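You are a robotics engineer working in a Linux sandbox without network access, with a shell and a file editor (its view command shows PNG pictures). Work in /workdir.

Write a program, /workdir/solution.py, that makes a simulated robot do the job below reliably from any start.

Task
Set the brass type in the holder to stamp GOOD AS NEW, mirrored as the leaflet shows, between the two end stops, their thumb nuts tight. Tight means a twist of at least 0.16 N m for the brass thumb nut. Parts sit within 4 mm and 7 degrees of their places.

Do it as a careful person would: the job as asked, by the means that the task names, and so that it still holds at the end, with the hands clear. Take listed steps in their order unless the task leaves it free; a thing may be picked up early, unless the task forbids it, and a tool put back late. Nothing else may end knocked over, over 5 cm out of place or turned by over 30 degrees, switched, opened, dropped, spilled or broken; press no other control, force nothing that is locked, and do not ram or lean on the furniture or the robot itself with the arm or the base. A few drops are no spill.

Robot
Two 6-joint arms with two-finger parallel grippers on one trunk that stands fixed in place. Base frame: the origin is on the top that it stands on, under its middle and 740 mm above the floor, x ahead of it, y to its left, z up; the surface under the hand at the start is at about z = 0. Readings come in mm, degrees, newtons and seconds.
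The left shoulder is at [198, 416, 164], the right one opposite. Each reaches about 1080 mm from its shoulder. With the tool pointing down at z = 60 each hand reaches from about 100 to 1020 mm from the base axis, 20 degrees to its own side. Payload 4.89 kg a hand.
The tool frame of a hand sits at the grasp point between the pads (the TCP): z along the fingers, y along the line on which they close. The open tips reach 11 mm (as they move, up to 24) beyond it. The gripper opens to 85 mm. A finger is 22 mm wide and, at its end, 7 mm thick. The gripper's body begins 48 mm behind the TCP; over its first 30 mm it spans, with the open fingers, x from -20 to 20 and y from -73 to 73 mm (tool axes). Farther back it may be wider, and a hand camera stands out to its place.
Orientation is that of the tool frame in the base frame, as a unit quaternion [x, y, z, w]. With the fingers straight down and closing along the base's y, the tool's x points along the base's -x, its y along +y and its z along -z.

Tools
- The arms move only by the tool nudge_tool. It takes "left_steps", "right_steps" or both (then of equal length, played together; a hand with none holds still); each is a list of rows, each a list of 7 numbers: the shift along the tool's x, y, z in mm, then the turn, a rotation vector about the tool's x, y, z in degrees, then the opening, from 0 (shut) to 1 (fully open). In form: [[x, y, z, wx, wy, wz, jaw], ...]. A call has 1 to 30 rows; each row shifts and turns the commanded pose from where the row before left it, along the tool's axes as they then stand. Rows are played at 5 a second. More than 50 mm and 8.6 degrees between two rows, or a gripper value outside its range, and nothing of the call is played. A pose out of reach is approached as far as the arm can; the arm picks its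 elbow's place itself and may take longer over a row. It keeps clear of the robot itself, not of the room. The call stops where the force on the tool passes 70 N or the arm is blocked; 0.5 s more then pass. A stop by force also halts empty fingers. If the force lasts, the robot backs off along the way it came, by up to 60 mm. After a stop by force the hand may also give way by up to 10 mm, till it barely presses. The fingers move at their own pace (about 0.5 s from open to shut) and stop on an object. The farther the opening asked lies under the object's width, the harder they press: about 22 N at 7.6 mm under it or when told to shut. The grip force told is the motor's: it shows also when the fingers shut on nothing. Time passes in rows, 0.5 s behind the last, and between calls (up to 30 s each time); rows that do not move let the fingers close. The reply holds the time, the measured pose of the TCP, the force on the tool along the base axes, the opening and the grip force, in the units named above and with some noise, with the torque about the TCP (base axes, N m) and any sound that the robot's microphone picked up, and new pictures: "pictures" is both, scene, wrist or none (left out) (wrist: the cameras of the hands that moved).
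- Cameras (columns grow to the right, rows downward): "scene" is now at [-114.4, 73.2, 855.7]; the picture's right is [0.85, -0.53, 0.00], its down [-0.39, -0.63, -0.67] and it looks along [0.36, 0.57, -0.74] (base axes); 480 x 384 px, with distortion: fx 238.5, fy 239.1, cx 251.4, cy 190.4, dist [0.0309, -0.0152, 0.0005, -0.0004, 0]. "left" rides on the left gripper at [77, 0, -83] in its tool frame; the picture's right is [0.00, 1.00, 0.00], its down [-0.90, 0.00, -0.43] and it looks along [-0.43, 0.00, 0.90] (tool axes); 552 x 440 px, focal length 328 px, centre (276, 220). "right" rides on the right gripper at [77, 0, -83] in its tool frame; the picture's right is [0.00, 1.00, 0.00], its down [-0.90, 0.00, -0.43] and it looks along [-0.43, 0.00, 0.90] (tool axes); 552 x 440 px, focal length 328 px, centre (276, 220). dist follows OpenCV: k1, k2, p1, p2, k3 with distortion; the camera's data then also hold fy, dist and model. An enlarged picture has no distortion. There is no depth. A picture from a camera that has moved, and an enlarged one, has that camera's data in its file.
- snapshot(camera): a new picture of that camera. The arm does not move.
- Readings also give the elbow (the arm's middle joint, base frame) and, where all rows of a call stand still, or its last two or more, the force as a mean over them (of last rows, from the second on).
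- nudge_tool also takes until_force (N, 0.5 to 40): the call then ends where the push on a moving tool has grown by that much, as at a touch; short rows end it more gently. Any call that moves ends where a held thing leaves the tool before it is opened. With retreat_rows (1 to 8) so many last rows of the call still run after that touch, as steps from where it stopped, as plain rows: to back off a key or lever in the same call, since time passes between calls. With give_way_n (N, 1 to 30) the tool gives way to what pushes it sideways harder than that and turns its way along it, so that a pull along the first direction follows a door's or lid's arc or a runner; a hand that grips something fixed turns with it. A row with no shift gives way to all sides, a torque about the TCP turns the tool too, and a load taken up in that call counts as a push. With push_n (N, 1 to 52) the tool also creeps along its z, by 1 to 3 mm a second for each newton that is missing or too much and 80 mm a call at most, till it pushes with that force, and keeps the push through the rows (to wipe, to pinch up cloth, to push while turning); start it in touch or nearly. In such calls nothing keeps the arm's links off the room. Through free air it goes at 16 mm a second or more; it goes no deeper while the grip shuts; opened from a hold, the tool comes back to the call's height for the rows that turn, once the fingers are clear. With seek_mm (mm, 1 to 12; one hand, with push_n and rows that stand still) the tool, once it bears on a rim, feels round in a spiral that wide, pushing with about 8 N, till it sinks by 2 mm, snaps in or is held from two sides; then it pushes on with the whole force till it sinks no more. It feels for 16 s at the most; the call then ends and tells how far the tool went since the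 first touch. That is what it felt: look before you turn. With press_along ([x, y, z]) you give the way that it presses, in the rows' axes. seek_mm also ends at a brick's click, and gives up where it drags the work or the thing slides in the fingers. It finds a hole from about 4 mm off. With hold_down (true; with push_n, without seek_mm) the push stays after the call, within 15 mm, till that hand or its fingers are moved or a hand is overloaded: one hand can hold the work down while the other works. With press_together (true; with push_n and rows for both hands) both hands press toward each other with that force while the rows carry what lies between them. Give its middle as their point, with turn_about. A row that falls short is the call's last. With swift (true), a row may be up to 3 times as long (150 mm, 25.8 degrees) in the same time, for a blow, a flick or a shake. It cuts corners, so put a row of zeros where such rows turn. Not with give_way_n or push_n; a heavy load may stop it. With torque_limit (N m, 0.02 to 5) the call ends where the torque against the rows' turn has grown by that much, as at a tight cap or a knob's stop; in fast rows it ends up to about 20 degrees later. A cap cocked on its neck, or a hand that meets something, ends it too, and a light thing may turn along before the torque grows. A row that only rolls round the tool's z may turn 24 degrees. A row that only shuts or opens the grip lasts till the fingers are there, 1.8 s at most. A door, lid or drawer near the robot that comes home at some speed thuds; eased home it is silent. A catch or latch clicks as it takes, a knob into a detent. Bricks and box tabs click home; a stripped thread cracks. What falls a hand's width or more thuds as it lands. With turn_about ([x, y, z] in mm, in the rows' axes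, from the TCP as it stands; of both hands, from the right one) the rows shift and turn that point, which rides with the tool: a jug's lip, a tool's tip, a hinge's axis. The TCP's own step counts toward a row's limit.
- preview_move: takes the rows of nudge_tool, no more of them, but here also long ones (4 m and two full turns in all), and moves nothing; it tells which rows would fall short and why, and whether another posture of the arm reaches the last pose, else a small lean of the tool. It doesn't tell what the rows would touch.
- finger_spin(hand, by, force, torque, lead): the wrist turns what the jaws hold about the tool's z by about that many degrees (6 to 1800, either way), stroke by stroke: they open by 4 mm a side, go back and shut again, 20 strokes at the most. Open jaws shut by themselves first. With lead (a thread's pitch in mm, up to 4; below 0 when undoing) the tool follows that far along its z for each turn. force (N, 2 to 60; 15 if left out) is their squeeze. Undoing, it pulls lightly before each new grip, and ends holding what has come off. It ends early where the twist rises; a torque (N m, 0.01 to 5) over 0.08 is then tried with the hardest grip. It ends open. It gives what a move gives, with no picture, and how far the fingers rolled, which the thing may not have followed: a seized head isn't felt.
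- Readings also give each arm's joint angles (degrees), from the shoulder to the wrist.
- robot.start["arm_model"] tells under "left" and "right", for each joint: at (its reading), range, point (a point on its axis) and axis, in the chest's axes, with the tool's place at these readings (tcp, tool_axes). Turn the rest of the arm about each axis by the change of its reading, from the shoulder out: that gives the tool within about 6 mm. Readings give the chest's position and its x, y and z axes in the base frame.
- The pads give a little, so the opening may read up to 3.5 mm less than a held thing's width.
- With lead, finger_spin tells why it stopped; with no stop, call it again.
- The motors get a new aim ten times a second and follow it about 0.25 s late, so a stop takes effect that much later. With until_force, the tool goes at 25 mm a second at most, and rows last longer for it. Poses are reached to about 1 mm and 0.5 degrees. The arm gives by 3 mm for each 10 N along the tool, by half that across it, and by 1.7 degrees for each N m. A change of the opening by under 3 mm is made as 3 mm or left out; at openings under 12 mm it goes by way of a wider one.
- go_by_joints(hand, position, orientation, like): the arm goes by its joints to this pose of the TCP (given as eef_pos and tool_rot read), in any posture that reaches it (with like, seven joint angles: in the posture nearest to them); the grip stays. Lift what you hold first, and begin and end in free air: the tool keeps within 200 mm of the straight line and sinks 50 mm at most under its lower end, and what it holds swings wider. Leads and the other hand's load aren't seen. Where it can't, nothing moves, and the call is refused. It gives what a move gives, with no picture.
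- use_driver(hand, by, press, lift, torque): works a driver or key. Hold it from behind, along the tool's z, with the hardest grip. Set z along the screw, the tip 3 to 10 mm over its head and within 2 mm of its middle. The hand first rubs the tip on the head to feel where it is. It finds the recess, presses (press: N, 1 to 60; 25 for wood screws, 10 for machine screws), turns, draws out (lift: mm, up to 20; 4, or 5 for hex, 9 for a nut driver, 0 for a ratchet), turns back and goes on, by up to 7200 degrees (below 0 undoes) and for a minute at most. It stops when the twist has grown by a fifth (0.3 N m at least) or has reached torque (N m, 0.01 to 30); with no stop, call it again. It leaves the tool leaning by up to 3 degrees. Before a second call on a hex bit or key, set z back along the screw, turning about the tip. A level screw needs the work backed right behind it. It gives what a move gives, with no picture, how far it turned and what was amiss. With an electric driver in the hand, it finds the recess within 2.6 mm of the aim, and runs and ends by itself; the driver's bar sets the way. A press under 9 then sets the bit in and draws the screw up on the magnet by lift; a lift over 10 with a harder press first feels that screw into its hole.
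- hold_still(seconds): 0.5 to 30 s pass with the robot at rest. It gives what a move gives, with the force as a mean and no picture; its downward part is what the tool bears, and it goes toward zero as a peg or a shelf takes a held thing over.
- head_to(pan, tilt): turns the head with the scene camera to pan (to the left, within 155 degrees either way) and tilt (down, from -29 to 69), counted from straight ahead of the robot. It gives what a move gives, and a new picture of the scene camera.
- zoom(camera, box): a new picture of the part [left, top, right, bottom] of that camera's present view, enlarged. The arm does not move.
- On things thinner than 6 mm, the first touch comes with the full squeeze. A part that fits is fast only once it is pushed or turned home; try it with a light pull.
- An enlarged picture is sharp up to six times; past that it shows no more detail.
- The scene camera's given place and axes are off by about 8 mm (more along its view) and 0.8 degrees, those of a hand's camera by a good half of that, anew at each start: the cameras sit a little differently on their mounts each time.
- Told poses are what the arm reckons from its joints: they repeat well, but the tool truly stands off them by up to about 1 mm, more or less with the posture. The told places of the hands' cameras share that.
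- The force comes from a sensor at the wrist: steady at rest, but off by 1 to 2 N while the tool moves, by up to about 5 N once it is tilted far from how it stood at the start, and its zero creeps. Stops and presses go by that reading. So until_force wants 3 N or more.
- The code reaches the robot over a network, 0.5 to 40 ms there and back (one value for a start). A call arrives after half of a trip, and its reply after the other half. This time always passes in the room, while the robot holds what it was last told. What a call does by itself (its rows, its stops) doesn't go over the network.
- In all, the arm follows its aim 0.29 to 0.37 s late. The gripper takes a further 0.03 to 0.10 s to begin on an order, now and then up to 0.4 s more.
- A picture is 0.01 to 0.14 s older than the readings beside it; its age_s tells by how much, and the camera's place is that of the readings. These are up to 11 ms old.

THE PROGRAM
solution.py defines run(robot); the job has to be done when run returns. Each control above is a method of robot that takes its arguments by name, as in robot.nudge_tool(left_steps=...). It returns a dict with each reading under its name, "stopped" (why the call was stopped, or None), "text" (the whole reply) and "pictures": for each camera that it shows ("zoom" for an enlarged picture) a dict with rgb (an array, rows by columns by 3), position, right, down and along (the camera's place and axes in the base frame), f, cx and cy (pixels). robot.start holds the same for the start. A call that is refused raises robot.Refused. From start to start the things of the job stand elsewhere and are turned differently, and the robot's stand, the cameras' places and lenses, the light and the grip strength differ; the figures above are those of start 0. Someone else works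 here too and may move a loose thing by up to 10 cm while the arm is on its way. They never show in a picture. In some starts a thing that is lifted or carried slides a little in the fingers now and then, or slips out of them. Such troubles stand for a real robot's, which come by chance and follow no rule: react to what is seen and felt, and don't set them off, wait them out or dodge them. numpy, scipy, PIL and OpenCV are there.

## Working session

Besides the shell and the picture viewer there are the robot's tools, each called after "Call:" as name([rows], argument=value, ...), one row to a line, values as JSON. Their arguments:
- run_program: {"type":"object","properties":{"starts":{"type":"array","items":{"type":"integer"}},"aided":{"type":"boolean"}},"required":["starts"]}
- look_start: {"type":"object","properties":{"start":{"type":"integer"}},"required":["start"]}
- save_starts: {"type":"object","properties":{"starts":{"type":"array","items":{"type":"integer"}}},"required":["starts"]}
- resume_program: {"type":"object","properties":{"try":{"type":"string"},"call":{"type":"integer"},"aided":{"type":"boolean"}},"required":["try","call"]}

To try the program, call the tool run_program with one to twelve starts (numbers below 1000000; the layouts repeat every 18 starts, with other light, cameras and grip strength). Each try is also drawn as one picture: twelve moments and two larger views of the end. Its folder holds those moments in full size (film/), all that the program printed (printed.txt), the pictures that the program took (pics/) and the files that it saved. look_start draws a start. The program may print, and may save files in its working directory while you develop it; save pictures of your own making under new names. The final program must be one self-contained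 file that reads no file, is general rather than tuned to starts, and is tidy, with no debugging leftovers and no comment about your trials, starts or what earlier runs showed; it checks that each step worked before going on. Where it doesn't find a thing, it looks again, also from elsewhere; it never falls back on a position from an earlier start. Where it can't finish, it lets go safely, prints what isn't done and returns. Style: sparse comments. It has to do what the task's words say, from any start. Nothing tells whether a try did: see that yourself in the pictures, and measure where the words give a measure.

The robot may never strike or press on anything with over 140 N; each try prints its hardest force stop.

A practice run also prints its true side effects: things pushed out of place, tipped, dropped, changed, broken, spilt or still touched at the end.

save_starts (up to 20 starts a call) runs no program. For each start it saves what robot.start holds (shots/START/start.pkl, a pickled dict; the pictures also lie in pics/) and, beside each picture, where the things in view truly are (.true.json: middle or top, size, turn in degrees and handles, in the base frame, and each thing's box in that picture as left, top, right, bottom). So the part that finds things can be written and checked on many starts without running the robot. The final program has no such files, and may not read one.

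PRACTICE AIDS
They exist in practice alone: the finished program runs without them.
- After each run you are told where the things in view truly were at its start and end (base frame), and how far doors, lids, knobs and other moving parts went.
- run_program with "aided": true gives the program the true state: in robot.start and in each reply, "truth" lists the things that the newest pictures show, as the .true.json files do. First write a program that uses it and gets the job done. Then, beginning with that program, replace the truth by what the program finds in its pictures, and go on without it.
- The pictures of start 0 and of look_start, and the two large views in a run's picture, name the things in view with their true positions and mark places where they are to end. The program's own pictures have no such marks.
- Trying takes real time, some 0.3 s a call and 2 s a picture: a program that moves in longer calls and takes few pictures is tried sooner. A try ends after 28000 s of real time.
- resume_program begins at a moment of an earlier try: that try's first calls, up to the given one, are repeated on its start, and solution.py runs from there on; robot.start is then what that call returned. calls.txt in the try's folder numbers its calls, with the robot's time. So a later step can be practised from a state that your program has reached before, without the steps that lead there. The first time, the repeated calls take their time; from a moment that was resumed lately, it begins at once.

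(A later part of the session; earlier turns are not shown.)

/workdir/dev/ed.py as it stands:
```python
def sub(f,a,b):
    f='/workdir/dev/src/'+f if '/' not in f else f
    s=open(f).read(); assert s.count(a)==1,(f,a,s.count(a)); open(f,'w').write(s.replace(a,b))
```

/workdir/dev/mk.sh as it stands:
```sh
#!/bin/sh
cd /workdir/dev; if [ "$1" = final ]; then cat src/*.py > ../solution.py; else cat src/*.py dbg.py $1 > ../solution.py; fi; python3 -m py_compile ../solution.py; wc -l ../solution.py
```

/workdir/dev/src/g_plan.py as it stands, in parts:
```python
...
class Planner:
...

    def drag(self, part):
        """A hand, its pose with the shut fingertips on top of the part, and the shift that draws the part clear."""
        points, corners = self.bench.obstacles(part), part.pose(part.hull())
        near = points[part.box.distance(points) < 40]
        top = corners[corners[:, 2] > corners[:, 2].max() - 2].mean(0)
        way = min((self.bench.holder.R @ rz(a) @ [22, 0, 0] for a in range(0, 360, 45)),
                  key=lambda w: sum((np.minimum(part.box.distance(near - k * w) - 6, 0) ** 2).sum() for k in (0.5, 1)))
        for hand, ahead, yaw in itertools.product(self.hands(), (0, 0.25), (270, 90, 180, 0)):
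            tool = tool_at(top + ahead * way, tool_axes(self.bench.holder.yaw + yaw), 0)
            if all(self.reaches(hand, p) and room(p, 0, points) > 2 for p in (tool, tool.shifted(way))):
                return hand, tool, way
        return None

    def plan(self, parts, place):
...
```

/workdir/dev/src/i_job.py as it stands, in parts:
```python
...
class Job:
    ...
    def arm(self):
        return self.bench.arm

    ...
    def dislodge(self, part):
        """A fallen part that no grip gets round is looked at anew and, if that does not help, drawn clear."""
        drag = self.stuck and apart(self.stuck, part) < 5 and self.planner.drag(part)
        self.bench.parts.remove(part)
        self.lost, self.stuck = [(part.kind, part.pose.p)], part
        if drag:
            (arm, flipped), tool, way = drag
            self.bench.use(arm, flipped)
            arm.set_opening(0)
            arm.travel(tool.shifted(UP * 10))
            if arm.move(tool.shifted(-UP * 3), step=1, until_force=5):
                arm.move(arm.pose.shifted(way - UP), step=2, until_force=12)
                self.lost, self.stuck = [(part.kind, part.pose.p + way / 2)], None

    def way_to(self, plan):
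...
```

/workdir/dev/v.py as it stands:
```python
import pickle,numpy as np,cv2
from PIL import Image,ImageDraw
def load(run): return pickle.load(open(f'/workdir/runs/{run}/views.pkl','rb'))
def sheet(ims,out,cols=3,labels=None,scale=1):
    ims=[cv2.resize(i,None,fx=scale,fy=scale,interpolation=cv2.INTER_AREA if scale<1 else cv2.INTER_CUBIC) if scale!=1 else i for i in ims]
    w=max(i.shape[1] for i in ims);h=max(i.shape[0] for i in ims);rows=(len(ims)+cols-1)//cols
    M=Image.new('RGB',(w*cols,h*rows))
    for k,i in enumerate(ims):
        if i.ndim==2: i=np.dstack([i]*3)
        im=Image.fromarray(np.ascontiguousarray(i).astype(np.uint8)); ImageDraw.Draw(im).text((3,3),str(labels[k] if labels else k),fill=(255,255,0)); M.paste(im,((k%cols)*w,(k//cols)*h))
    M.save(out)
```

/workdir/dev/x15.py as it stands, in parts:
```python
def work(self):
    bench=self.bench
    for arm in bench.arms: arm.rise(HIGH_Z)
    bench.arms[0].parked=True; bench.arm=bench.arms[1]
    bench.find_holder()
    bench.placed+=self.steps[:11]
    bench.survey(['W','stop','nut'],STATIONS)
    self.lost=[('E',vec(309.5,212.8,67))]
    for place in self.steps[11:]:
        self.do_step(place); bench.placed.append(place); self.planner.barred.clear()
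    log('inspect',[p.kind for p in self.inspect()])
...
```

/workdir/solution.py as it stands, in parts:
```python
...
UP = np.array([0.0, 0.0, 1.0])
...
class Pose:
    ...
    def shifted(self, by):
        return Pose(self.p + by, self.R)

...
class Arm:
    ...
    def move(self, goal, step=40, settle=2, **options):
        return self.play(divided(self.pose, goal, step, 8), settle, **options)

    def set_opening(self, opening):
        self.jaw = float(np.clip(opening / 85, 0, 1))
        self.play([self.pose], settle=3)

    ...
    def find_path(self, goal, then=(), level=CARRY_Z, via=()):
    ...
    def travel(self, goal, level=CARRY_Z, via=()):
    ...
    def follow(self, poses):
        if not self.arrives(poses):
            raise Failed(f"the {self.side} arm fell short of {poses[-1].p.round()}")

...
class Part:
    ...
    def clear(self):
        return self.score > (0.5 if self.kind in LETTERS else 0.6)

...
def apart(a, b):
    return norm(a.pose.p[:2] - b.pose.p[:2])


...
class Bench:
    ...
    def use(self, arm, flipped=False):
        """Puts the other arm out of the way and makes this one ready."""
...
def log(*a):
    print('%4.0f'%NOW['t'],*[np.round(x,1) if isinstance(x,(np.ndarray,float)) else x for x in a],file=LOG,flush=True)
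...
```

```bash
cd /workdir/dev; cat > e_tmp.py <<'EOF'
from ed import sub
sub('g_plan.py','''    def drag(self, part):
        """A hand, its pose with the shut fingertips on top of the part, and the shift that draws the part clear."""
''','''    def drags(self, part):
        """Hands and their poses with the shut fingertips on top of the part, with the shift that draws it clear."""
''')
sub('g_plan.py','''                return hand, tool, way
        return None
''','''                yield hand, tool, way
''')
sub('i_job.py','''        drag = self.stuck and apart(self.stuck, part) < 5 and self.planner.drag(part)
''','''        drags = list(self.planner.drags(part)) if self.stuck and apart(self.stuck, part) < 5 else []
''')
sub('i_job.py','''        if drag:
            (arm, flipped), tool, way = drag
            self.bench.use(arm, flipped)
            arm.set_opening(0)
            arm.travel(tool.shifted(UP * 10))
            if arm.move(tool.shifted(-UP * 3), step=1, until_force=5):
                arm.move(arm.pose.shifted(way - UP), step=2, until_force=12)
                self.lost, self.stuck = [(part.kind, part.pose.p + way / 2)], None
''','''        for (arm, flipped), tool, way in drags:
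            self.bench.use(arm, flipped)
            arm.set_opening(0)
            path = arm.find_path(tool.shifted(UP * 10), then=[tool, tool.shifted(way)])
            if path:
                arm.follow(path)
                if arm.move(tool.shifted(-UP * 3), step=1, until_force=5):
                    arm.move(arm.pose.shifted(way - UP), step=2, until_force=12)
                    self.lost, self.stuck = [(part.kind, part.pose.p + way / 2)], None
                return
''')
EOF
python3 e_tmp.py; rm e_tmp.py; awk 'length>120' src/*.py; sed -n 100,132p src/i_job.py; sed -n 228,250p src/g_plan.py; ./mk.sh final; grep -c "log(\|pickle\|open(" ../solution.py; cp ../solution.py final_060.py
```

```text
        return seen

    def plan(self, parts, place):
        try:
            return self.planner.plan(parts, place)
        except Failed:
            self.planner.barred.clear()
            if parts[0].fallen:
                self.dislodge(parts[0])
            else:
                for station in STATIONS:
                    self.bench.look_over(station)
            raise

    def dislodge(self, part):
        """A fallen part that no grip gets round is looked at anew and, if that does not help, drawn clear."""
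        drags = list(self.planner.drags(part)) if self.stuck and apart(self.stuck, part) < 5 else []
        self.bench.parts.remove(part)
        self.lost, self.stuck = [(part.kind, part.pose.p)], part
        for (arm, flipped), tool, way in drags:
            self.bench.use(arm, flipped)
            arm.set_opening(0)
            path = arm.find_path(tool.shifted(UP * 10), then=[tool, tool.shifted(way)])
            if path:
                arm.follow(path)
                if arm.move(tool.shifted(-UP * 3), step=1, until_force=5):
                    arm.move(arm.pose.shifted(way - UP), step=2, until_force=12)
                    self.lost, self.stuck = [(part.kind, part.pose.p + way / 2)], None
                return

    def way_to(self, plan):
        """The path to above the part, if the robot allows the whole plan."""
        arm, pick = self.arm, plan.grip.pick
        return next((tool for tool, _ in self.drops(hand, held, tilt)), None)

    def drags(self, part):
        """Hands and their poses with the shut fingertips on top of the part, with the shift that draws it clear."""
        points, corners = self.bench.obstacles(part), part.pose(part.hull())
        near = points[part.box.distance(points) < 40]
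        top = corners[corners[:, 2] > corners[:, 2].max() - 2].mean(0)
        way = min((self.bench.holder.R @ rz(a) @ [22, 0, 0] for a in range(0, 360, 45)),
                  key=lambda w: sum((np.minimum(part.box.distance(near - k * w) - 6, 0) ** 2).sum() for k in (0.5, 1)))
        for hand, ahead, yaw in itertools.product(self.hands(), (0, 0.25), (270, 90, 180, 0)):
            tool = tool_at(top + ahead * way, tool_axes(self.bench.holder.yaw + yaw), 0)
            if all(self.reaches(hand, p) and room(p, 0, points) > 2 for p in (tool, tool.shifted(way))):
                yield hand, tool, way

    def plan(self, parts, place):
        """The best plan for one of the parts, and that part."""
        for way, hand, part in itertools.product((self.direct, self.detours), self.hands(), parts):
            for plan in way(part, place, hand):
                return plan, part
        raise Failed(f"no hand gets at the {place.kind} at {parts[0].pose.p.round()}")
2178 ../solution.py
1
```

Call:
run_program(starts=[203,204,205,206,207,208])

```text
start 203: the program ran to its end; ended at 912 s after 552 calls; force stops 0; side effects: none; picture: runs/060_start203/film.png
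truly, at the start (base frame, mm): letter g type middle [324.0, 355.0, 20.0], turned -92.0 degrees; letter o type middle [281.0, -210.0, 20.0], turned -88.0 degrees; letter o type middle [374.0, 392.0, 20.0], turned -88.0 degrees; letter d type middle [333.0, -153.0, 20.0], turned -88.0 degrees; blank type space middle [124.0, 250.0, 10.0], turned -112.0 degrees; letter s type middle [389.0, -205.0, 20.0], turned -88.0 degrees; blank type space middle [148.0, -160.0, 10.0], turned 100.0 degrees; letter n type middle [268.0, 334.0, 20.0], turned -88.0 degrees; letter e type middle [335.0, -207.0, 20.0], turned -88.0 degrees; letter w type middle [320.0, 390.0, 20.0], turned -88.0 degrees; black end stop middle [432.0, 1.0, 6.0], turned -120.0 degrees; black end stop middle [450.0, 200.0, 6.0], turned 105.0 degrees; brass thumb nut middle [433.0, 73.0, 6.0], turned -87.0 degrees; brass thumb nut middle [396.0, 183.0, 6.0], turned -50.0 degrees; leaflet middle [596.0, 126.0, 133.0], turned -88.0 degrees; letter l type middle [441.0, -149.0, 20.0], turned -88.0 degrees
truly, at the end (base frame, mm): letter g type middle [309.0, 14.0, 34.0], turned -90.0 degrees; letter o type middle [309.0, 34.0, 34.0], turned -90.0 degrees; letter o type middle [309.0, 54.0, 34.0], turned 90.0 degrees; letter d type middle [309.0, 73.0, 34.0], turned -90.0 degrees; blank type space middle [309.0, 131.0, 32.0], turned -90.0 degrees; letter a type middle [309.0, 102.0, 34.0], turned -90.0 degrees; letter s type middle [309.0, 118.0, 34.0], turned -90.0 degrees; blank type space middle [309.0, 88.0, 32.0], turned 90.0 degrees; letter n type middle [309.0, 145.0, 34.0], turned -90.0 degrees; letter e type middle [309.0, 161.0, 34.0], turned -90.0 degrees; letter w type middle [309.0, 180.0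, 34.0], turned -90.0 degrees; black end stop middle [309.0, 221.0, 28.0], turned 90.0 degrees; black end stop middle [309.0, -20.0, 28.0], turned -90.0 degrees; brass thumb nut middle [309.0, -33.0, 38.0], turned -34.0 degrees; brass thumb nut middle [309.0, 233.0, 38.0], turned 2.0 degrees; letter l type middle [441.0, -149.0, 20.0], turned -88.0 degrees
the N slipped out of the fingers

start 204: the program ran to its end; ended at 998 s after 590 calls; force stops 0; side effects: none; picture: runs/060_start204/film.png
truly, at the start (base frame, mm): letter o type middle [318.0, -125.0, 20.0], turned -93.0 degrees; letter d type middle [391.0, -59.0, 20.0], turned 164.0 degrees; letter s type middle [412.0, -133.0, 20.0], turned -120.0 degrees; letter e type middle [372.0, -128.0, 20.0], turned -93.0 degrees; black end stop middle [485.0, 54.0, 6.0], turned -153.0 degrees; black end stop middle [445.0, 226.0, 6.0], turned 92.0 degrees; brass thumb nut middle [459.0, 119.0, 6.0], turned -63.0 degrees; brass thumb nut middle [457.0, 166.0, 6.0], turned 129.0 degrees; letter l type middle [482.0, -80.0, 20.0], turned -93.0 degrees; type board middle [400.0, -102.0, 6.0], turned -93.0 degrees; leaflet middle [633.0, 150.0, 133.0], turned -90.0 degrees; brown leather sample middle [339.0, 787.0, 19.0], turned -90.0 degrees; letter m type middle [321.0, -71.0, 20.0], turned -93.0 degrees; black leather sample middle [322.0, 705.0, 19.0], turned -90.0 degrees; dark heel lift middle [369.0, -244.0, 5.0], turned -80.0 degrees; black rubber heel tip middle [459.0, -329.0, 5.0], turned -90.0 degrees
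truly, at the end (base frame, mm): letter g type middle [309.0, 64.0, 34.0], turned -90.0 degrees; letter o type middle [309.0, 84.0, 34.0], turned -90.0 degrees; letter o type middle [309.0, 104.0, 34.0], turned -90.0 degrees; letter d type middle [309.0, 123.0, 34.0], turned -90.0 degrees; blank type space middle [309.0, 181.0, 32.0], turned 90.0 degrees; letter a type middle [309.0, 153.0, 34.0], turned -90.0 degrees; letter s type middle [309.0, 168.0, 34.0], turned -90.0 degrees; blank type space middle [309.0, 138.0, 32.0], turned -90.0 degrees; letter n type middle [309.0, 195.0, 34.0], turned -90.0 degrees; letter e type middle [309.0, 211.0, 34.0], turned -90.0 degrees; letter w type middle [309.0, 231.0, 34.0], turned -90.0 degrees; black end stop middle [309.0, 29.0, 27.0], turned -90.0 degrees; black end stop middle [309.0, 270.0, 27.0], turned 90.0 degrees; brass thumb nut middle [309.0, 283.0, 38.0], turned -6.0 degrees; brass thumb nut middle [309.0, 17.0, 38.0], turned -164.0 degrees; letter m type middle [321.0, -71.0, 20.0], turned -93.0 degrees

start 205: the program ran to its end; ended at 908 s after 527 calls; force stops 0; side effects: none; picture: runs/060_start205/film.png
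truly, at the start (base frame, mm): letter g type middle [280.0, 382.0, 20.0], turned -87.0 degrees; letter o type middle [156.0, -157.0, 20.0], turned -91.0 degrees; letter o type middle [331.0, 439.0, 20.0], turned -87.0 degrees; letter d type middle [223.0, -86.0, 20.0], turned -36.0 degrees; blank type space middle [221.0, 211.0, 10.0], turned -65.0 degrees; letter s type middle [272.0, -149.0, 20.0], turned 0.0 degrees; blank type space middle [405.0, 69.0, 10.0], turned 170.0 degrees; letter e type middle [210.0, -157.0, 20.0], turned -91.0 degrees; black end stop middle [431.0, 4.0, 6.0], turned -113.0 degrees; black end stop middle [382.0, 273.0, 6.0], turned 76.0 degrees; brass thumb nut middle [418.0, 143.0, 6.0], turned 155.0 degrees; brass thumb nut middle [412.0, 208.0, 6.0], turned -65.0 degrees; leaflet middle [568.0, 138.0, 133.0], turned -92.0 degrees; crack filler jar middle [669.0, 750.0, 30.0], turned -64.0 degrees; letter i type middle [334.0, 385.0, 20.0], turned -87.0 degrees; letter l type middle [319.0, -105.0, 20.0], turned -91.0 degrees
truly, at the end (base frame, mm): letter g type middle [309.0, 65.0, 34.0], turned -90.0 degrees; letter o type middle [309.0, 104.0, 34.0], turned -90.0 degrees; letter o type middle [309.0, 84.0, 34.0], turned 90.0 degrees; letter d type middle [309.0, 124.0, 34.0], turned -90.0 degrees; blank type space middle [309.0, 139.0, 32.0], turned -90.0 degrees; letter a type middle [309.0, 153.0, 34.0], turned -90.0 degrees; letter s type middle [309.0, 168.0, 34.0], turned -90.0 degrees; blank type space middle [309.0, 182.0, 32.0], turned -90.0 degrees; letter n type middle [309.0, 196.0, 34.0], turned -90.0 degrees; letter e type middle [309.0, 211.0, 34.0], turned -90.0 degrees; letter w type middle [309.0, 231.0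, 34.0], turned -90.0 degrees; black end stop middle [309.0, 30.0, 27.0], turned -90.0 degrees; black end stop middle [309.0, 270.0, 27.0], turned 90.0 degrees; brass thumb nut middle [309.0, 17.0, 38.0], turned -138.0 degrees; brass thumb nut middle [309.0, 283.0, 38.0], turned -13.0 degrees; leaflet middle [568.0, 138.0, 133.0], turned -92.0 degrees

start 206: the program ran to its end; ended at 941 s after 554 calls; force stops 0; side effects: none; picture: runs/060_start206/film.png
truly, at the start (base frame, mm): letter g type middle [315.0, 336.0, 20.0], turned -93.0 degrees; letter o type middle [235.0, -172.0, 20.0], turned -100.0 degrees; letter o type middle [372.0, 387.0, 20.0], turned -93.0 degrees; letter d type middle [297.0, -129.0, 20.0], turned -100.0 degrees; blank type space middle [119.0, 250.0, 10.0], turned -124.0 degrees; letter a type middle [264.0, 393.0, 20.0], turned -93.0 degrees; letter s type middle [341.0, -191.0, 20.0], turned -100.0 degrees; blank type space middle [330.0, 98.0, 10.0], turned -71.0 degrees; letter n type middle [261.0, 339.0, 20.0], turned -93.0 degrees; letter e type middle [288.0, -182.0, 20.0], turned -100.0 degrees; letter w type middle [305.0, 403.0, 20.0], turned 138.0 degrees; black end stop middle [427.0, -1.0, 6.0], turned -112.0 degrees; black end stop middle [419.0, 176.0, 6.0], turned 100.0 degrees; brass thumb nut middle [356.0, 180.0, 6.0], turned -10.0 degrees; brass thumb nut middle [406.0, 120.0, 6.0], turned -77.0 degrees; leaflet middle [585.0, 139.0, 133.0], turned -90.0 degrees
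truly, at the end (base frame, mm): letter g type middle [259.0, 15.0, 34.0], turned -90.0 degrees; letter o type middle [259.0, 34.0, 34.0], turned -90.0 degrees; letter o type middle [259.0, 54.0, 34.0], turned 90.0 degrees; letter d type middle [259.0, 74.0, 34.0], turned -90.0 degrees; blank type space middle [259.0, 133.0, 32.0], turned -90.0 degrees; letter a type middle [259.0, 104.0, 34.0], turned -90.0 degrees; letter s type middle [259.0, 120.0, 34.0], turned -90.0 degrees; blank type space middle [259.0, 89.0, 32.0], turned -90.0 degrees; letter n type middle [259.0, 147.0, 34.0], turned -90.0 degrees; letter e type middle [259.0, 163.0, 34.0], turned -90.0 degrees; letter w type middle [259.0, 183.0, 34.0], turned -90.0 degrees; black end stop middle [259.0, -20.0, 28.0], turned -90.0 degrees; black end stop middle [259.0, 221.0, 27.0], turned 90.0 degrees; brass thumb nut middle [259.0, 233.0, 38.0], turned 42.0 degrees; brass thumb nut middle [259.0, -33.0, 38.0], turned -17.0 degrees; letter m type middle [244.0, -119.0, 20.0], turned -100.0 degrees
the O has been moved

start 207: the program ran to its end; ended at 1345 s after 842 calls; force stops 0; side effects: none; picture: runs/060_start207/film.png
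truly, at the start (base frame, mm): letter g type middle [259.0, 420.0, 20.0], turned -81.0 degrees; letter o type middle [254.0, -122.0, 20.0], turned 5.0 degrees; letter o type middle [304.0, 482.0, 20.0], turned -81.0 degrees; letter d type middle [313.0, -87.0, 20.0], turned -90.0 degrees; blank type space middle [236.0, 311.0, 10.0], turned 1.0 degrees; letter s type middle [367.0, -141.0, 20.0], turned -90.0 degrees; blank type space middle [373.0, 156.0, 10.0], turned -31.0 degrees; letter e type middle [313.0, -141.0, 20.0], turned -90.0 degrees; letter w type middle [242.0, 455.0, 20.0], turned 113.0 degrees; black end stop middle [452.0, 75.0, 6.0], turned -76.0 degrees; black end stop middle [434.0, 251.0, 6.0], turned 77.0 degrees; brass thumb nut middle [396.0, 70.0, 6.0], turned -66.0 degrees; brass thumb nut middle [436.0, 160.0, 6.0], turned -118.0 degrees; letter l type middle [421.0, -86.0, 20.0], turned -90.0 degrees; leaflet middle [597.0, 131.0, 133.0], turned -89.0 degrees; type board middle [340.0, -114.0, 6.0], turned -90.0 degrees
truly, at the end (base frame, mm): letter g type middle [309.0, 64.0, 34.0], turned -90.0 degrees; letter o type middle [309.0, 104.0, 34.0], turned 90.0 degrees; letter o type middle [309.0, 84.0, 34.0], turned 90.0 degrees; letter d type middle [309.0, 123.0, 34.0], turned -90.0 degrees; blank type space middle [309.0, 181.0, 32.0], turned 90.0 degrees; letter a type middle [309.0, 152.0, 34.0], turned -90.0 degrees; letter s type middle [310.0, 168.0, 34.0], turned -90.0 degrees; blank type space middle [309.0, 138.0, 32.0], turned -90.0 degrees; letter n type middle [309.0, 195.0, 34.0], turned -90.0 degrees; letter e type middle [309.0, 211.0, 34.0], turned -90.0 degrees; letter w type middle [309.0, 230.0, 34.0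], turned -90.0 degrees; black end stop middle [309.0, 270.0, 28.0], turned 90.0 degrees; black end stop middle [309.0, 30.0, 27.0], turned -90.0 degrees; brass thumb nut middle [309.0, 283.0, 38.0], turned -19.0 degrees; brass thumb nut middle [309.0, 17.0, 38.0], turned -45.0 degrees; letter l type middle [421.0, -86.0, 20.0], turned -90.0 degrees
the G slipped out of the fingers
the O slipped out of the fingers
the D slipped out of the fingers

start 208: the program ran to its end; ended at 977 s after 598 calls; force stops 0; side effects: none; picture: runs/060_start208/film.png
truly, at the start (base frame, mm): letter o type middle [234.0, -186.0, 20.0], turned -165.0 degrees; letter d type middle [294.0, -133.0, 20.0], turned -91.0 degrees; blank type space middle [317.0, 180.0, 6.0], turned 24.0 degrees; letter s type middle [344.0, -212.0, 20.0], turned -39.0 degrees; blank type space middle [432.0, -231.0, 18.0], turned -128.0 degrees; letter n type middle [197.0, 344.0, 20.0], turned -79.0 degrees; letter e type middle [307.0, -193.0, 20.0], turned -96.0 degrees; black end stop middle [452.0, 82.0, 6.0], turned -82.0 degrees; black end stop middle [350.0, 251.0, 6.0], turned 105.0 degrees; brass thumb nut middle [363.0, 185.0, 6.0], turned -108.0 degrees; brass thumb nut middle [337.0, 54.0, 6.0], turned 30.0 degrees; letter l type middle [420.0, -149.0, 20.0], turned -96.0 degrees; brown leather sample middle [289.0, 737.0, 19.0], turned -90.0 degrees; leaflet middle [578.0, 52.0, 133.0], turned -90.0 degrees; black leather sample middle [272.0, 655.0, 19.0], turned -90.0 degrees; type board middle [337.0, -168.0, 6.0], turned -96.0 degrees
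truly, at the end (base frame, mm): letter g type middle [259.0, 14.0, 34.0], turned -90.0 degrees; letter o type middle [259.0, 34.0, 34.0], turned -90.0 degrees; letter o type middle [259.0, 54.0, 34.0], turned -90.0 degrees; letter d type middle [259.0, 73.0, 34.0], turned -91.0 degrees; blank type space middle [259.0, 132.0, 32.0], turned -90.0 degrees; letter a type middle [259.0, 103.0, 34.0], turned -90.0 degrees; letter s type middle [259.0, 119.0, 34.0], turned -90.0 degrees; blank type space middle [259.0, 88.0, 32.0], turned -91.0 degrees; letter n type middle [259.0, 146.0, 34.0], turned -90.0 degrees; letter e type middle [259.0, 161.0, 34.0], turned -90.0 degrees; letter w type middle [259.0, 181.0, 34.0], turned -90.0 degrees; black end stop middle [259.0, -20.0, 28.0], turned -90.0 degrees; black end stop middle [259.0, 220.0, 28.0], turned 90.0 degrees; brass thumb nut middle [259.0, -33.0, 38.0], turned -50.0 degrees; brass thumb nut middle [259.0, 233.0, 38.0], turned 82.0 degrees; letter m type middle [259.0, -134.0, 20.0], turned -96.0 degrees
```

```bash
cd /workdir; grep -n "log(\|pickle\|open(" solution.py; cmp solution.py dev/final_060.py && echo same
```

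```text
147:        return np.log(self.rgb.mean(2) + 12)
same
```

Call:
run_program(starts=[209,210,211,212,213,214])

```text
start 209: the program ran to its end; ended at 887 s after 524 calls; force stops 0; side effects: none; picture: runs/061_start209/film.png
truly, at the start (base frame, mm): letter g type middle [245.0, 353.0, 20.0], turned -89.0 degrees; letter o type middle [254.0, -189.0, 20.0], turned -95.0 degrees; letter o type middle [298.0, 408.0, 20.0], turned -89.0 degrees; letter d type middle [316.0, -153.0, 20.0], turned -42.0 degrees; blank type space middle [414.0, 110.0, 10.0], turned 29.0 degrees; letter a type middle [203.0, 421.0, 20.0], turned -118.0 degrees; letter s type middle [362.0, -197.0, 20.0], turned -95.0 degrees; blank type space middle [432.0, 25.0, 10.0], turned -69.0 degrees; letter n type middle [191.0, 352.0, 20.0], turned -89.0 degrees; letter e type middle [308.0, -193.0, 20.0], turned -95.0 degrees; letter w type middle [244.0, 407.0, 20.0], turned -89.0 degrees; black end stop middle [397.0, 10.0, 6.0], turned 87.0 degrees; black end stop middle [364.0, 222.0, 6.0], turned 97.0 degrees; brass thumb nut middle [335.0, 58.0, 6.0], turned -111.0 degrees; brass thumb nut middle [342.0, 161.0, 6.0], turned -70.0 degrees; leaflet middle [583.0, 100.0, 133.0], turned -90.0 degrees
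truly, at the end (base frame, mm): letter g type middle [259.0, 14.0, 34.0], turned -90.0 degrees; letter o type middle [259.0, 54.0, 34.0], turned -90.0 degrees; letter o type middle [259.0, 34.0, 34.0], turned -90.0 degrees; letter d type middle [259.0, 73.0, 34.0], turned -90.0 degrees; blank type space middle [259.0, 131.0, 32.0], turned 90.0 degrees; letter a type middle [259.0, 103.0, 34.0], turned -90.0 degrees; letter s type middle [259.0, 118.0, 34.0], turned -90.0 degrees; blank type space middle [259.0, 88.0, 32.0], turned 90.0 degrees; letter n type middle [259.0, 145.0, 34.0], turned -90.0 degrees; letter e type middle [259.0, 161.0, 34.0], turned -90.0 degrees; letter w type middle [259.0, 181.0, 34.0], turned -90.0 degrees; black end stop middle [259.0, 220.0, 27.0], turned 90.0 degrees; black end stop middle [259.0, -20.0, 27.0], turned -90.0 degrees; brass thumb nut middle [259.0, -33.0, 38.0], turned -63.0 degrees; brass thumb nut middle [259.0, 233.0, 38.0], turned -20.0 degrees; letter m type middle [258.0, -135.0, 20.0], turned -95.0 degrees

start 210: the program ran to its end; ended at 895 s after 528 calls; force stops 0; side effects: none; picture: runs/061_start210/film.png
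truly, at the start (base frame, mm): letter g type middle [298.0, 370.0, 20.0], turned -82.0 degrees; letter o type middle [249.0, -176.0, 20.0], turned -83.0 degrees; letter o type middle [344.0, 431.0, 20.0], turned -82.0 degrees; letter d type middle [296.0, -116.0, 20.0], turned -83.0 degrees; blank type space middle [282.0, 292.0, 10.0], turned 155.0 degrees; letter a type middle [221.0, 411.0, 20.0], turned 88.0 degrees; letter s type middle [356.0, -164.0, 20.0], turned -83.0 degrees; blank type space middle [337.0, -252.0, 10.0], turned 143.0 degrees; letter n type middle [244.0, 363.0, 20.0], turned -82.0 degrees; letter e type middle [286.0, -156.0, 20.0], turned -178.0 degrees; letter w type middle [291.0, 423.0, 20.0], turned -82.0 degrees; black end stop middle [420.0, 4.0, 6.0], turned 1.0 degrees; black end stop middle [395.0, 219.0, 6.0], turned -177.0 degrees; brass thumb nut middle [423.0, 103.0, 6.0], turned -83.0 degrees; brass thumb nut middle [389.0, 150.0, 6.0], turned 100.0 degrees; letter l type middle [403.0, -104.0, 20.0], turned -83.0 degrees
truly, at the end (base frame, mm): letter g type middle [309.0, 15.0, 34.0], turned -90.0 degrees; letter o type middle [309.0, 34.0, 34.0], turned -90.0 degrees; letter o type middle [309.0, 54.0, 34.0], turned 90.0 degrees; letter d type middle [309.0, 73.0, 34.0], turned -90.0 degrees; blank type space middle [309.0, 131.0, 32.0], turned -90.0 degrees; letter a type middle [309.0, 103.0, 34.0], turned -90.0 degrees; letter s type middle [309.0, 118.0, 34.0], turned -90.0 degrees; blank type space middle [309.0, 88.0, 32.0], turned 90.0 degrees; letter n type middle [309.0, 145.0, 34.0], turned -90.0 degrees; letter e type middle [309.0, 161.0, 34.0], turned -90.0 degrees; letter w type middle [309.0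, 180.0, 34.0], turned -90.0 degrees; black end stop middle [309.0, -20.0, 28.0], turned -90.0 degrees; black end stop middle [309.0, 221.0, 28.0], turned 90.0 degrees; brass thumb nut middle [309.0, -33.0, 38.0], turned -6.0 degrees; brass thumb nut middle [309.0, 233.0, 38.0], turned 173.0 degrees; letter l type middle [403.0, -104.0, 20.0], turned -83.0 degrees

start 211: the program ran to its end; ended at 976 s after 616 calls; force stops 0; side effects: none; picture: runs/061_start211/film.png
truly, at the start (base frame, mm): letter g type middle [268.0, 343.0, 20.0], turned -1.0 degrees; letter o type middle [224.0, -176.0, 20.0], turned -99.0 degrees; letter o type middle [303.0, 394.0, 20.0], turned 29.0 degrees; letter d type middle [287.0, -131.0, 20.0], turned -99.0 degrees; blank type space middle [350.0, 264.0, 10.0], turned 138.0 degrees; letter a type middle [197.0, 399.0, 20.0], turned -84.0 degrees; letter s type middle [331.0, -193.0, 20.0], turned -99.0 degrees; blank type space middle [210.0, -281.0, 20.0], turned 50.0 degrees; letter n type middle [221.0, 342.0, 20.0], turned -93.0 degrees; letter e type middle [278.0, -184.0, 20.0], turned -99.0 degrees; letter w type middle [251.0, 405.0, 20.0], turned -84.0 degrees; black end stop middle [341.0, 8.0, 6.0], turned 176.0 degrees; black end stop middle [422.0, 172.0, 6.0], turned -176.0 degrees; brass thumb nut middle [331.0, 171.0, 6.0], turned -68.0 degrees; brass thumb nut middle [369.0, 91.0, 6.0], turned -8.0 degrees; leaflet middle [576.0, 69.0, 133.0], turned -88.0 degrees
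truly, at the end (base frame, mm): letter g type middle [259.0, 14.0, 34.0], turned -90.0 degrees; letter o type middle [259.0, 54.0, 34.0], turned -90.0 degrees; letter o type middle [259.0, 34.0, 34.0], turned 90.0 degrees; letter d type middle [259.0, 73.0, 34.0], turned -90.0 degrees; blank type space middle [259.0, 88.0, 32.0], turned -90.0 degrees; letter a type middle [260.0, 103.0, 34.0], turned -90.0 degrees; letter s type middle [259.0, 119.0, 34.0], turned -90.0 degrees; blank type space middle [259.0, 132.0, 32.0], turned 90.0 degrees; letter n type middle [259.0, 146.0, 34.0], turned -90.0 degrees; letter e type middle [259.0, 161.0, 34.0], turned -90.0 degrees; letter w type middle [259.0, 181.0, 34.0], turned -90.0 degrees; black end stop middle [259.0, -21.0, 27.0], turned -90.0 degrees; black end stop middle [259.0, 221.0, 27.0], turned 90.0 degrees; brass thumb nut middle [259.0, 233.0, 38.0], turned -19.0 degrees; brass thumb nut middle [259.0, -33.0, 38.0], turned 61.0 degrees; letter m type middle [233.0, -122.0, 20.0], turned -99.0 degrees

start 212: the program ran to its end; ended at 1037 s after 635 calls; force stops 0; side effects: none; picture: runs/061_start212/film.png
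truly, at the start (base frame, mm): letter g type middle [176.0, 841.0, 20.0], turned -82.0 degrees; letter o type middle [215.0, 316.0, 20.0], turned -94.0 degrees; letter o type middle [222.0, 902.0, 20.0], turned -82.0 degrees; letter d type middle [273.0, 366.0, 20.0], turned -94.0 degrees; blank type space middle [176.0, 687.0, 10.0], turned 67.0 degrees; letter a type middle [115.0, 887.0, 20.0], turned -82.0 degrees; letter s type middle [323.0, 308.0, 20.0], turned -94.0 degrees; blank type space middle [345.0, 686.0, 10.0], turned 121.0 degrees; letter n type middle [122.0, 834.0, 20.0], turned -82.0 degrees; letter e type middle [281.0, 325.0, 20.0], turned -51.0 degrees; letter w type middle [168.0, 895.0, 20.0], turned -82.0 degrees; black end stop middle [398.0, 728.0, 6.0], turned 113.0 degrees; brass thumb nut middle [391.0, 570.0, 6.0], turned -113.0 degrees; brass thumb nut middle [330.0, 600.0, 6.0], turned -52.0 degrees; leaflet middle [583.0, -40.0, 133.0], turned -90.0 degrees; letter i type middle [229.0, 849.0, 20.0], turned -82.0 degrees
truly, at the end (base frame, mm): letter g type middle [259.0, 515.0, 34.0], turned -90.0 degrees; letter o type middle [259.0, 554.0, 34.0], turned 90.0 degrees; letter o type middle [259.0, 534.0, 34.0], turned -90.0 degrees; letter d type middle [259.0, 573.0, 34.0], turned -90.0 degrees; blank type space middle [259.0, 632.0, 32.0], turned 90.0 degrees; letter a type middle [260.0, 603.0, 34.0], turned -90.0 degrees; letter s type middle [259.0, 618.0, 34.0], turned -90.0 degrees; blank type space middle [259.0, 588.0, 32.0], turned 90.0 degrees; letter n type middle [259.0, 646.0, 34.0], turned -90.0 degrees; black end stop middle [259.0, 721.0, 27.0], turned 90.0 degrees; brass thumb nut middle [259.0, 733.0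, 38.0], turned 139.0 degrees; type board middle [298.0, 337.0, 6.0], turned -94.0 degrees; leaflet middle [569.0, 677.0, 133.0], turned -86.0 degrees; dark heel lift middle [319.0, 206.0, 5.0], turned -80.0 degrees; cracked heel lift middle [229.0, 206.0, 5.0], turned -78.0 degrees; type board middle [199.0, 872.0, 6.0], turned -82.0 degrees
the left arm does not reach the place of the nut
the nut slipped out of the fingers

start 213: the program ran to its end; ended at 906 s after 544 calls; force stops 0; side effects: none; picture: runs/061_start213/film.png
truly, at the start (base frame, mm): letter g type middle [226.0, 609.0, 20.0], turned 161.0 degrees; letter o type middle [151.0, 131.0, 20.0], turned -115.0 degrees; letter o type middle [257.0, 656.0, 20.0], turned -79.0 degrees; letter d type middle [236.0, 137.0, 20.0], turned -129.0 degrees; letter a type middle [155.0, 647.0, 20.0], turned 108.0 degrees; letter s type middle [249.0, 86.0, 20.0], turned -115.0 degrees; blank type space middle [446.0, 339.0, 10.0], turned 23.0 degrees; letter e type middle [209.0, 91.0, 20.0], turned 35.0 degrees; letter w type middle [215.0, 654.0, 20.0], turned -121.0 degrees; black end stop middle [450.0, 197.0, 6.0], turned -78.0 degrees; black end stop middle [415.0, 494.0, 6.0], turned 82.0 degrees; brass thumb nut middle [435.0, 294.0, 6.0], turned -76.0 degrees; brass thumb nut middle [434.0, 391.0, 6.0], turned 170.0 degrees; dark heel lift middle [369.0, -44.0, 5.0], turned -80.0 degrees; black rubber heel tip middle [459.0, -129.0, 5.0], turned -90.0 degrees; letter l type middle [321.0, 113.0, 20.0], turned -115.0 degrees
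truly, at the end (base frame, mm): letter g type middle [309.0, 264.0, 34.0], turned -90.0 degrees; letter o type middle [309.0, 284.0, 34.0], turned -90.0 degrees; letter o type middle [309.0, 304.0, 34.0], turned 90.0 degrees; letter d type middle [309.0, 323.0, 34.0], turned -90.0 degrees; blank type space middle [309.0, 382.0, 32.0], turned -90.0 degrees; letter a type middle [309.0, 353.0, 34.0], turned -90.0 degrees; letter s type middle [309.0, 369.0, 34.0], turned -90.0 degrees; blank type space middle [309.0, 338.0, 32.0], turned 90.0 degrees; letter n type middle [309.0, 396.0, 34.0], turned -90.0 degrees; letter e type middle [310.0, 411.0, 34.0], turned -90.0 degrees; letter w type middle [309.0, 431.0, 34.0], turned -90.0 degrees; black end stop middle [309.0, 230.0, 27.0], turned -90.0 degrees; black end stop middle [309.0, 471.0, 28.0], turned 90.0 degrees; brass thumb nut middle [309.0, 483.0, 38.0], turned -35.0 degrees; brass thumb nut middle [309.0, 217.0, 38.0], turned -107.0 degrees; letter l type middle [321.0, 113.0, 20.0], turned -115.0 degrees

start 214: the program ran to its end; ended at 970 s after 559 calls; force stops 0; side effects: none; picture: runs/061_start214/film.png
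truly, at the start (base frame, mm): letter g type middle [165.0, 769.0, 20.0], turned -63.0 degrees; letter o type middle [266.0, 317.0, 20.0], turned -47.0 degrees; letter o type middle [188.0, 841.0, 20.0], turned -63.0 degrees; letter d type middle [312.0, 397.0, 20.0], turned 38.0 degrees; blank type space middle [411.0, 627.0, 10.0], turned 40.0 degrees; letter a type middle [92.0, 792.0, 20.0], turned -63.0 degrees; letter s type middle [363.0, 336.0, 20.0], turned -76.0 degrees; blank type space middle [323.0, 562.0, 10.0], turned -25.0 degrees; letter n type middle [117.0, 744.0, 20.0], turned -63.0 degrees; letter e type middle [311.0, 323.0, 20.0], turned -76.0 degrees; letter w type middle [140.0, 817.0, 20.0], turned -63.0 degrees; black end stop middle [417.0, 495.0, 6.0], turned -111.0 degrees; black end stop middle [369.0, 721.0, 6.0], turned 9.0 degrees; brass thumb nut middle [366.0, 567.0, 6.0], turned -77.0 degrees; leaflet middle [583.0, -40.0, 133.0], turned -90.0 degrees; black rubber heel tip middle [409.0, 121.0, 5.0], turned -90.0 degrees
truly, at the end (base frame, mm): letter g type middle [259.0, 515.0, 34.0], turned -90.0 degrees; letter o type middle [259.0, 554.0, 34.0], turned 90.0 degrees; letter o type middle [259.0, 534.0, 34.0], turned -90.0 degrees; letter d type middle [259.0, 574.0, 34.0], turned -90.0 degrees; blank type space middle [259.0, 589.0, 32.0], turned 90.0 degrees; letter a type middle [259.0, 604.0, 34.0], turned -90.0 degrees; letter s type middle [259.0, 619.0, 34.0], turned -89.0 degrees; letter w type middle [259.0, 681.0, 34.0], turned -90.0 degrees; black end stop middle [259.0, 721.0, 28.0], turned 90.0 degrees; type board middle [330.0, 355.0, 6.0], turned -76.0 degrees; letter i type middle [213.0, 793.0,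 20.0], turned -63.0 degrees; leaflet middle [557.0, 711.0, 133.0], turned -88.0 degrees; type board middle [177.0, 805.0, 6.0], turned -63.0 degrees; dark heel lift middle [319.0, 206.0, 5.0], turned -80.0 degrees; cracked heel lift middle [229.0, 206.0, 5.0], turned -78.0 degrees; pale heel lift middle [319.0, 121.0, 5.0], turned -88.0 degrees
the A sits askew in the fingers
the A sits askew in the fingers
```

```bash
cd /workdir/dev; cat ends.py; python3 ends.py 061_start212 061_start214
```

```text
import sys,glob,numpy as np
from PIL import Image
from v import sheet
ims=[];lab=[]
for r in sys.argv[1:]:
    f=sorted(glob.glob(f'/workdir/runs/{r}/pics/*_zoom.png'),key=lambda p:int(p.split('/')[-1].split('_')[0]))[-4:]
    for i in (1,0,3,2):
        ims.append(np.array(Image.open(f[i]).convert('RGB')));lab.append(r+' '+f[i].split('/')[-1])
sheet(ims,'m1.png',4,lab,0.62)
```

View /workdir/dev/m1.png

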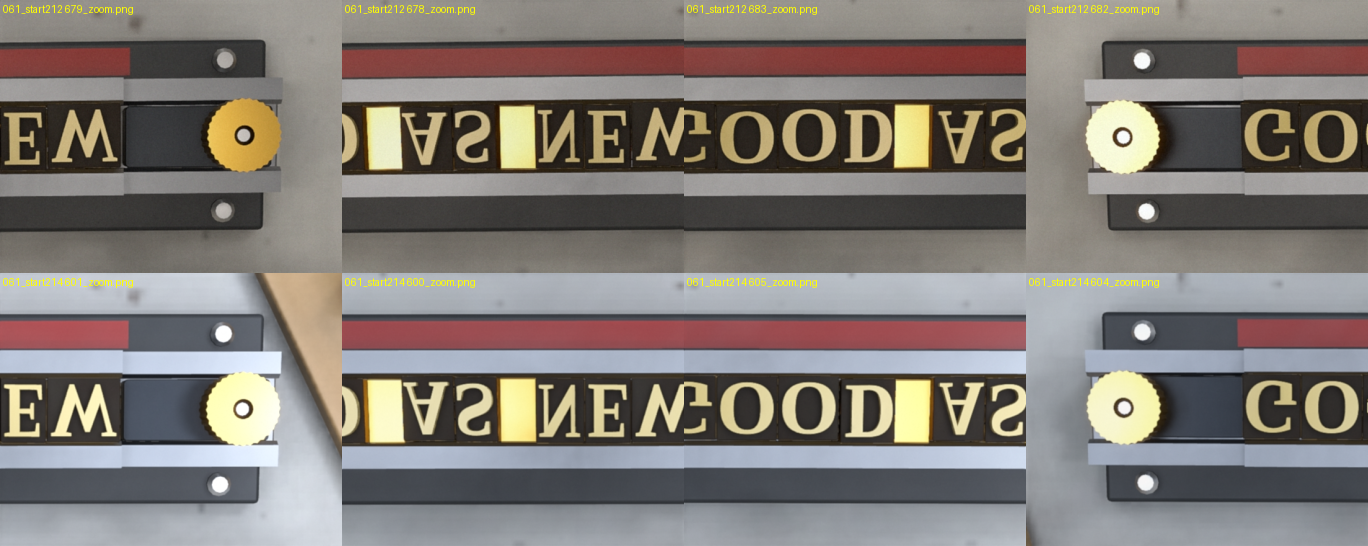

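```bash
cd /workdir/dev; sed -i "s/^hook(Planner,'drag'.*/hook(Job,'dislodge',lambda r,s,p:log('dislodged',pdesc(s.arm.pose),s.arm.force,s.stuck is None))/" x15.py; sed -i "s/self.steps\[11:\]/self.steps[11:12]/; /log('inspect'/d" x15.py; echo "LIMIT=1640" >> x15.py; ./mk.sh x15.py; cat x15.py; grep -n "STOP\|SOUND\|FORCED\|PRINT" ../runs/058_start198/log.txt | cut -c1-170 | head -40
```

```text
2277 ../solution.py

def work(self):
    bench=self.bench
    for arm in bench.arms: arm.rise(HIGH_Z)
    bench.arms[0].parked=True; bench.arm=bench.arms[1]
    bench.find_holder()
    bench.placed+=self.steps[:11]
    bench.survey(['W','stop','nut'],STATIONS)
    self.lost=[('E',vec(309.5,212.8,67))]
    for place in self.steps[11:12]:
        self.do_step(place); bench.placed.append(place); self.planner.barred.clear()
Job.work=work
hook(Job,'dislodge',lambda r,s,p:log('dislodged',pdesc(s.arm.pose),s.arm.force,s.stuck is None))
FLAGS='M'
LIMIT=1640
29: 328 STOP the twist at the wrist rose to the torque asked for
46: 370 STOP stopped in row 5 (left hand): the held thing left the tool; the commanded pose is now the measured one
47: 370 PRINT the O slipped out of the fingers
53: 410 FORCED DROP [320.8 428.8  92.5]
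54: 413 PRINT the O slipped out of the fingers
60: 440 FORCED DROP [258.5 535.5  92.3]
61: 443 PRINT the O slipped out of the fingers
80: 621 FORCED DROP [339. 602.  92.]
81: 624 PRINT the O slipped out of the fingers
87: 652 FORCED DROP [287.9 535.4  92.2]
88: 655 PRINT the O slipped out of the fingers
96: 686 FORCED DROP [259.  538.1  83.3]
98: 689 PRINT the O slipped out of the fingers
117: 792 STOP stopped in row 4 (left hand): the held thing left the tool; the commanded pose is now the measured one
118: 792 PRINT the O slipped out of the fingers
164: 934 FORCED DROP [348.4 366.5  92. ]
165: 937 PRINT the S slipped out of the fingers
183: 993 FORCED DROP [259.  641.1  84. ]
185: 995 PRINT the space slipped out of the fingers
203:1078 STOP stopped in row 4 (left hand): the held thing left the tool; the commanded pose is now the measured one
204:1078 PRINT the N slipped out of the fingers
232:1160 FORCED DROP [259.  682.7  89.6]
234:1163 PRINT the W slipped out of the fingers
263:1279 FORCED DROP [370.8 541.2  92. ]
264:1282 PRINT the nut slipped out of the fingers
270:1306 FORCED DROP [297.8 760.3  93.5]
271:1311 PRINT the nut slipped out of the fingers
280:1530 STOP the twist at the wrist rose to the torque asked for
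```

Call:
resume_program(try="058_start202", call=899)

```text
start 202: the program ran to its end; ended at 1505 s after 240 calls; force stops 0; side effects: none; picture: runs/062_start202/film.png
truly, at the start (base frame, mm): letter g type middle [245.0, 352.0, 20.0], turned -124.0 degrees; letter o type middle [209.0, -161.0, 20.0], turned 130.0 degrees; letter o type middle [306.0, 427.0, 20.0], turned -88.0 degrees; letter d type middle [254.0, -96.0, 20.0], turned -87.0 degrees; blank type space middle [434.0, 493.0, 10.0], turned 159.0 degrees; letter a type middle [216.0, 422.0, 20.0], turned -170.0 degrees; letter s type middle [311.0, -147.0, 20.0], turned -87.0 degrees; blank type space middle [201.0, 67.0, 10.0], turned -31.0 degrees; letter n type middle [201.0, 368.0, 20.0], turned -88.0 degrees; letter e type middle [257.0, -149.0, 20.0], turned -87.0 degrees; letter w type middle [252.0, 424.0, 20.0], turned -88.0 degrees; black end stop middle [416.0, 25.0, 6.0], turned -88.0 degrees; black end stop middle [390.0, 282.0, 6.0], turned 138.0 degrees; brass thumb nut middle [399.0, 120.0, 6.0], turned -21.0 degrees; brass thumb nut middle [405.0, 221.0, 6.0], turned 14.0 degrees; leaflet middle [549.0, 249.0, 133.0], turned -90.0 degrees
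truly, at the end (base frame, mm): letter g type middle [309.0, 64.0, 34.0], turned -90.0 degrees; letter o type middle [310.0, 104.0, 34.0], turned -90.0 degrees; letter o type middle [309.0, 84.0, 34.0], turned -90.0 degrees; letter d type middle [309.0, 123.0, 34.0], turned -90.0 degrees; blank type space middle [309.0, 182.0, 32.0], turned 90.0 degrees; letter a type middle [309.0, 153.0, 34.0], turned -90.0 degrees; letter s type middle [309.0, 169.0, 34.0], turned -90.0 degrees; blank type space middle [309.0, 139.0, 32.0], turned 90.0 degrees; letter n type middle [309.0, 196.0, 34.0], turned -90.0 degrees; letter e type middle [309.0, 212.0, 34.0], turned -90.0 degrees; letter w type middle [252.0, 424.0, 20.0], turned -88.0 degrees; black end stop middle [309.0, 29.0, 27.0], turned -91.0 degrees; brass thumb nut middle [309.0, 17.0, 38.0], turned 33.0 degrees; brass thumb nut middle [455.0, 177.0, 6.0], turned 142.0 degrees; type board middle [280.0, 398.0, 6.0], turned -88.0 degrees; leaflet middle [567.0, 249.0, 133.0], turned -90.0 degrees
```

```bash
cd /workdir/dev; cp final_060.py ../solution.py; cut -c1-200 ../runs/062_start202/log.txt | grep -v "locate" | head -80
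```

```text
1228 mount left [4.73, 3.57, 0.17, 0.25, -0.08, 0.02] 1.0
1233 holder True [309.8 149.9   0. ] 0.1
1250 survey space(305.7,213.6,42.5|-175 h21 s0.57)1 M(200.9,-98.5,19.4|3 h23 s0.87)2 L(362.7,-90.5,19.7|3 h23 s0.88)4 I(308.7,372.2,19.7|3 h23 s0.76)2 W(252.6,423.7,19.7|3 h23 s0.74)2 nut(455.7,176.7,
1250 == step 11E
1284 search E [309.5 212.8  67. ] -> E(309.3,212.7,36.1|-180 h30 s1.00)
1284 FAILED plan no hand gets at the E at [309. 213.  36.]
1284 dislodged (281.2,184.2,119.9|225,0.3) [ 1.3 -0.4  1.1] False
1284 PRINT no hand gets at the E at [309. 213.  36.]
1328 search E [309.3 212.7  36.1] -> E(310.6,212.8,36.1|-0 h31 s1.00)
1328 FAILED plan no hand gets at the E at [311. 213.  36.]
1355    move [0.0, -0.1, 2.0] 72.8 True [ 0.6 -0.6  2.2]
1359    move [-0.2, -0.3, 0.8] 73.8 False [ 0.1 -3.1  4.5]
1359 dislodged (312.9,234.7,74.6|90,-0.3) [ 0.1 -3.1  4.5] True
1359 PRINT no hand gets at the E at [311. 213.  36.]
1392 search E [310.6 223.8  36.1] -> E(308.7,225.0,36.6|-179 h30 s1.00)
1392 plan left  (308.7,225.1,63.1|181,-0.0) 21.0 -> (389.8,164.4,32.7|270,32.9) DETOUR
1402 look v60 E(308.7,225.0,36.6|-179 h30 s1.00) -> E(308.7,225.1,36.5|-178 h30 s1.00)
1402 plan left  (308.7,225.2,63.0|182,-0.0) 21.0 -> (389.8,164.4,32.7|270,32.9) DETOUR
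1406    move [0.6, 0.0, -0.4] 63.0 False [ 0.8 -1.   1.4]
1408 took v61 14.8 [ 0.5  0.  26.1] s0.82 [-0.1 -0.  -0.2]
1409 bar left (389.8,164.4,32.7|270,32.9)
1419    move [0.6, 0.2, 5.5] 27.1 True [ 1.1 -2.2  0.5]
1420 released (390.4,135.6,32.6|90,32.9)
1422 plan left  (390.5,159.1,38.9|90,-25.0) 27.0 -> (389.9,126.5,26.8|270,55.0) DETOUR
1445 look v67 E(390.5,150.2,10.5|90 h21 s1.00) -> E(390.7,150.2,10.7|-91 h21 s1.00)
1445 plan left  (390.6,159.1,39.1|89,-25.0) 27.0 -> (389.9,126.5,26.8|270,55.0) DETOUR
1445 plan left  (390.6,159.1,39.1|89,-25.0) 27.0 -> (389.9,126.5,26.8|270,55.0) DETOUR
1456 look v68 E(390.7,150.2,10.7|-91 h21 s1.00) -> E(390.9,150.1,10.6|-90 h21 s1.00)
1456 plan left  (390.7,161.7,35.5|90,-25.0) 27.0 -> (389.9,122.5,28.9|270,55.0) DETOUR
1458    move [0.0, -0.3, -0.2] 62.6 False [ 1.  -0.4  1.5]
1460    move [-0.2, 0.3, 0.0] 35.5 False [ 1.2 -0.4  1.7]
1462 took v69 14.8 [-0.3  0.  27.7] s0.96 [-0.1 -0.2 -0.3]
1463 bar left (389.9,122.5,28.9|270,55.0)
1463 bar left (389.8,172.6,29.3|270,55.0)
1472    move [0.2, 0.1, 4.7] 24.3 True [-1.1 -2.6 -1.4]
1474 released (390.0,127.6,29.0|90,55.1)
1475 plan left  (394.9,150.2,36.3|180,0.0) 33.0 -> (309.7,216.8,58.3|-90,0.0) 
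1477 bar left (309.7,216.8,58.3|-90,0.0)
1477 plan left  (394.9,150.2,36.3|0,0.0) 33.0 -> (309.7,216.8,58.3|90,0.0) 
1481 look v71 E(389.9,150.2,11.5|-90 h23 s1.00) -> E(389.3,150.4,11.2|-89 h23 s0.79)
1481 plan left  (394.3,150.4,36.3|1,0.0) 33.0 -> (309.7,216.8,58.3|90,0.0) 
1483    move [-0.4, -0.0, -0.2] 65.3 False [ 0.4 -1.2  2.1]
1485    move [-0.0, 0.1, -0.5] 36.3 False [ 0.8 -0.8  0.4]
1487 took v72 20.7 [-5.   0.  24.4] s0.76 [ 0.2  0.  -0.2]
1492 held [-5.   0.1 24.3] s0.63 [-0.   0.1 -0.1  0.   0.5 -0.1]
1492 holder v73 [309.5 149.5   0. ] 0.1 share 0.97 [-0.3 -0.4  0.  -0. ]
1494    move [-0.0, 0.3, 0.3] 82.8 False [ 0.6 -0.6  0.9]
1498    move [-0.1, -0.2, 0.2] 60.3 False [ 0.7 -1.2 -0.3]
1499    move [0.2, -0.3, 4.3] 53.8 True [ 1.7 -0.5  2.6]
1499 lower 0.3 [ 0.2 -0.3  0.3] [ 1.7 -0.5  2.6]
1501    move [-0.2, 0.3, 0.1] 58.6 False [ 1.5 -0.4  0.9]
1502 released (309.1,217.0,58.7|90,-0.7)
1503    move [0.1, -0.1, -0.2] 83.7 False [ 1.4 -0.8  0.6]
1505 check v74 True E(309.0,211.4,33.9|0 h23 s0.74) [-0.5 -0.1  0.4  0.  -0.   0.1]
1505 end real 263.3 75
```

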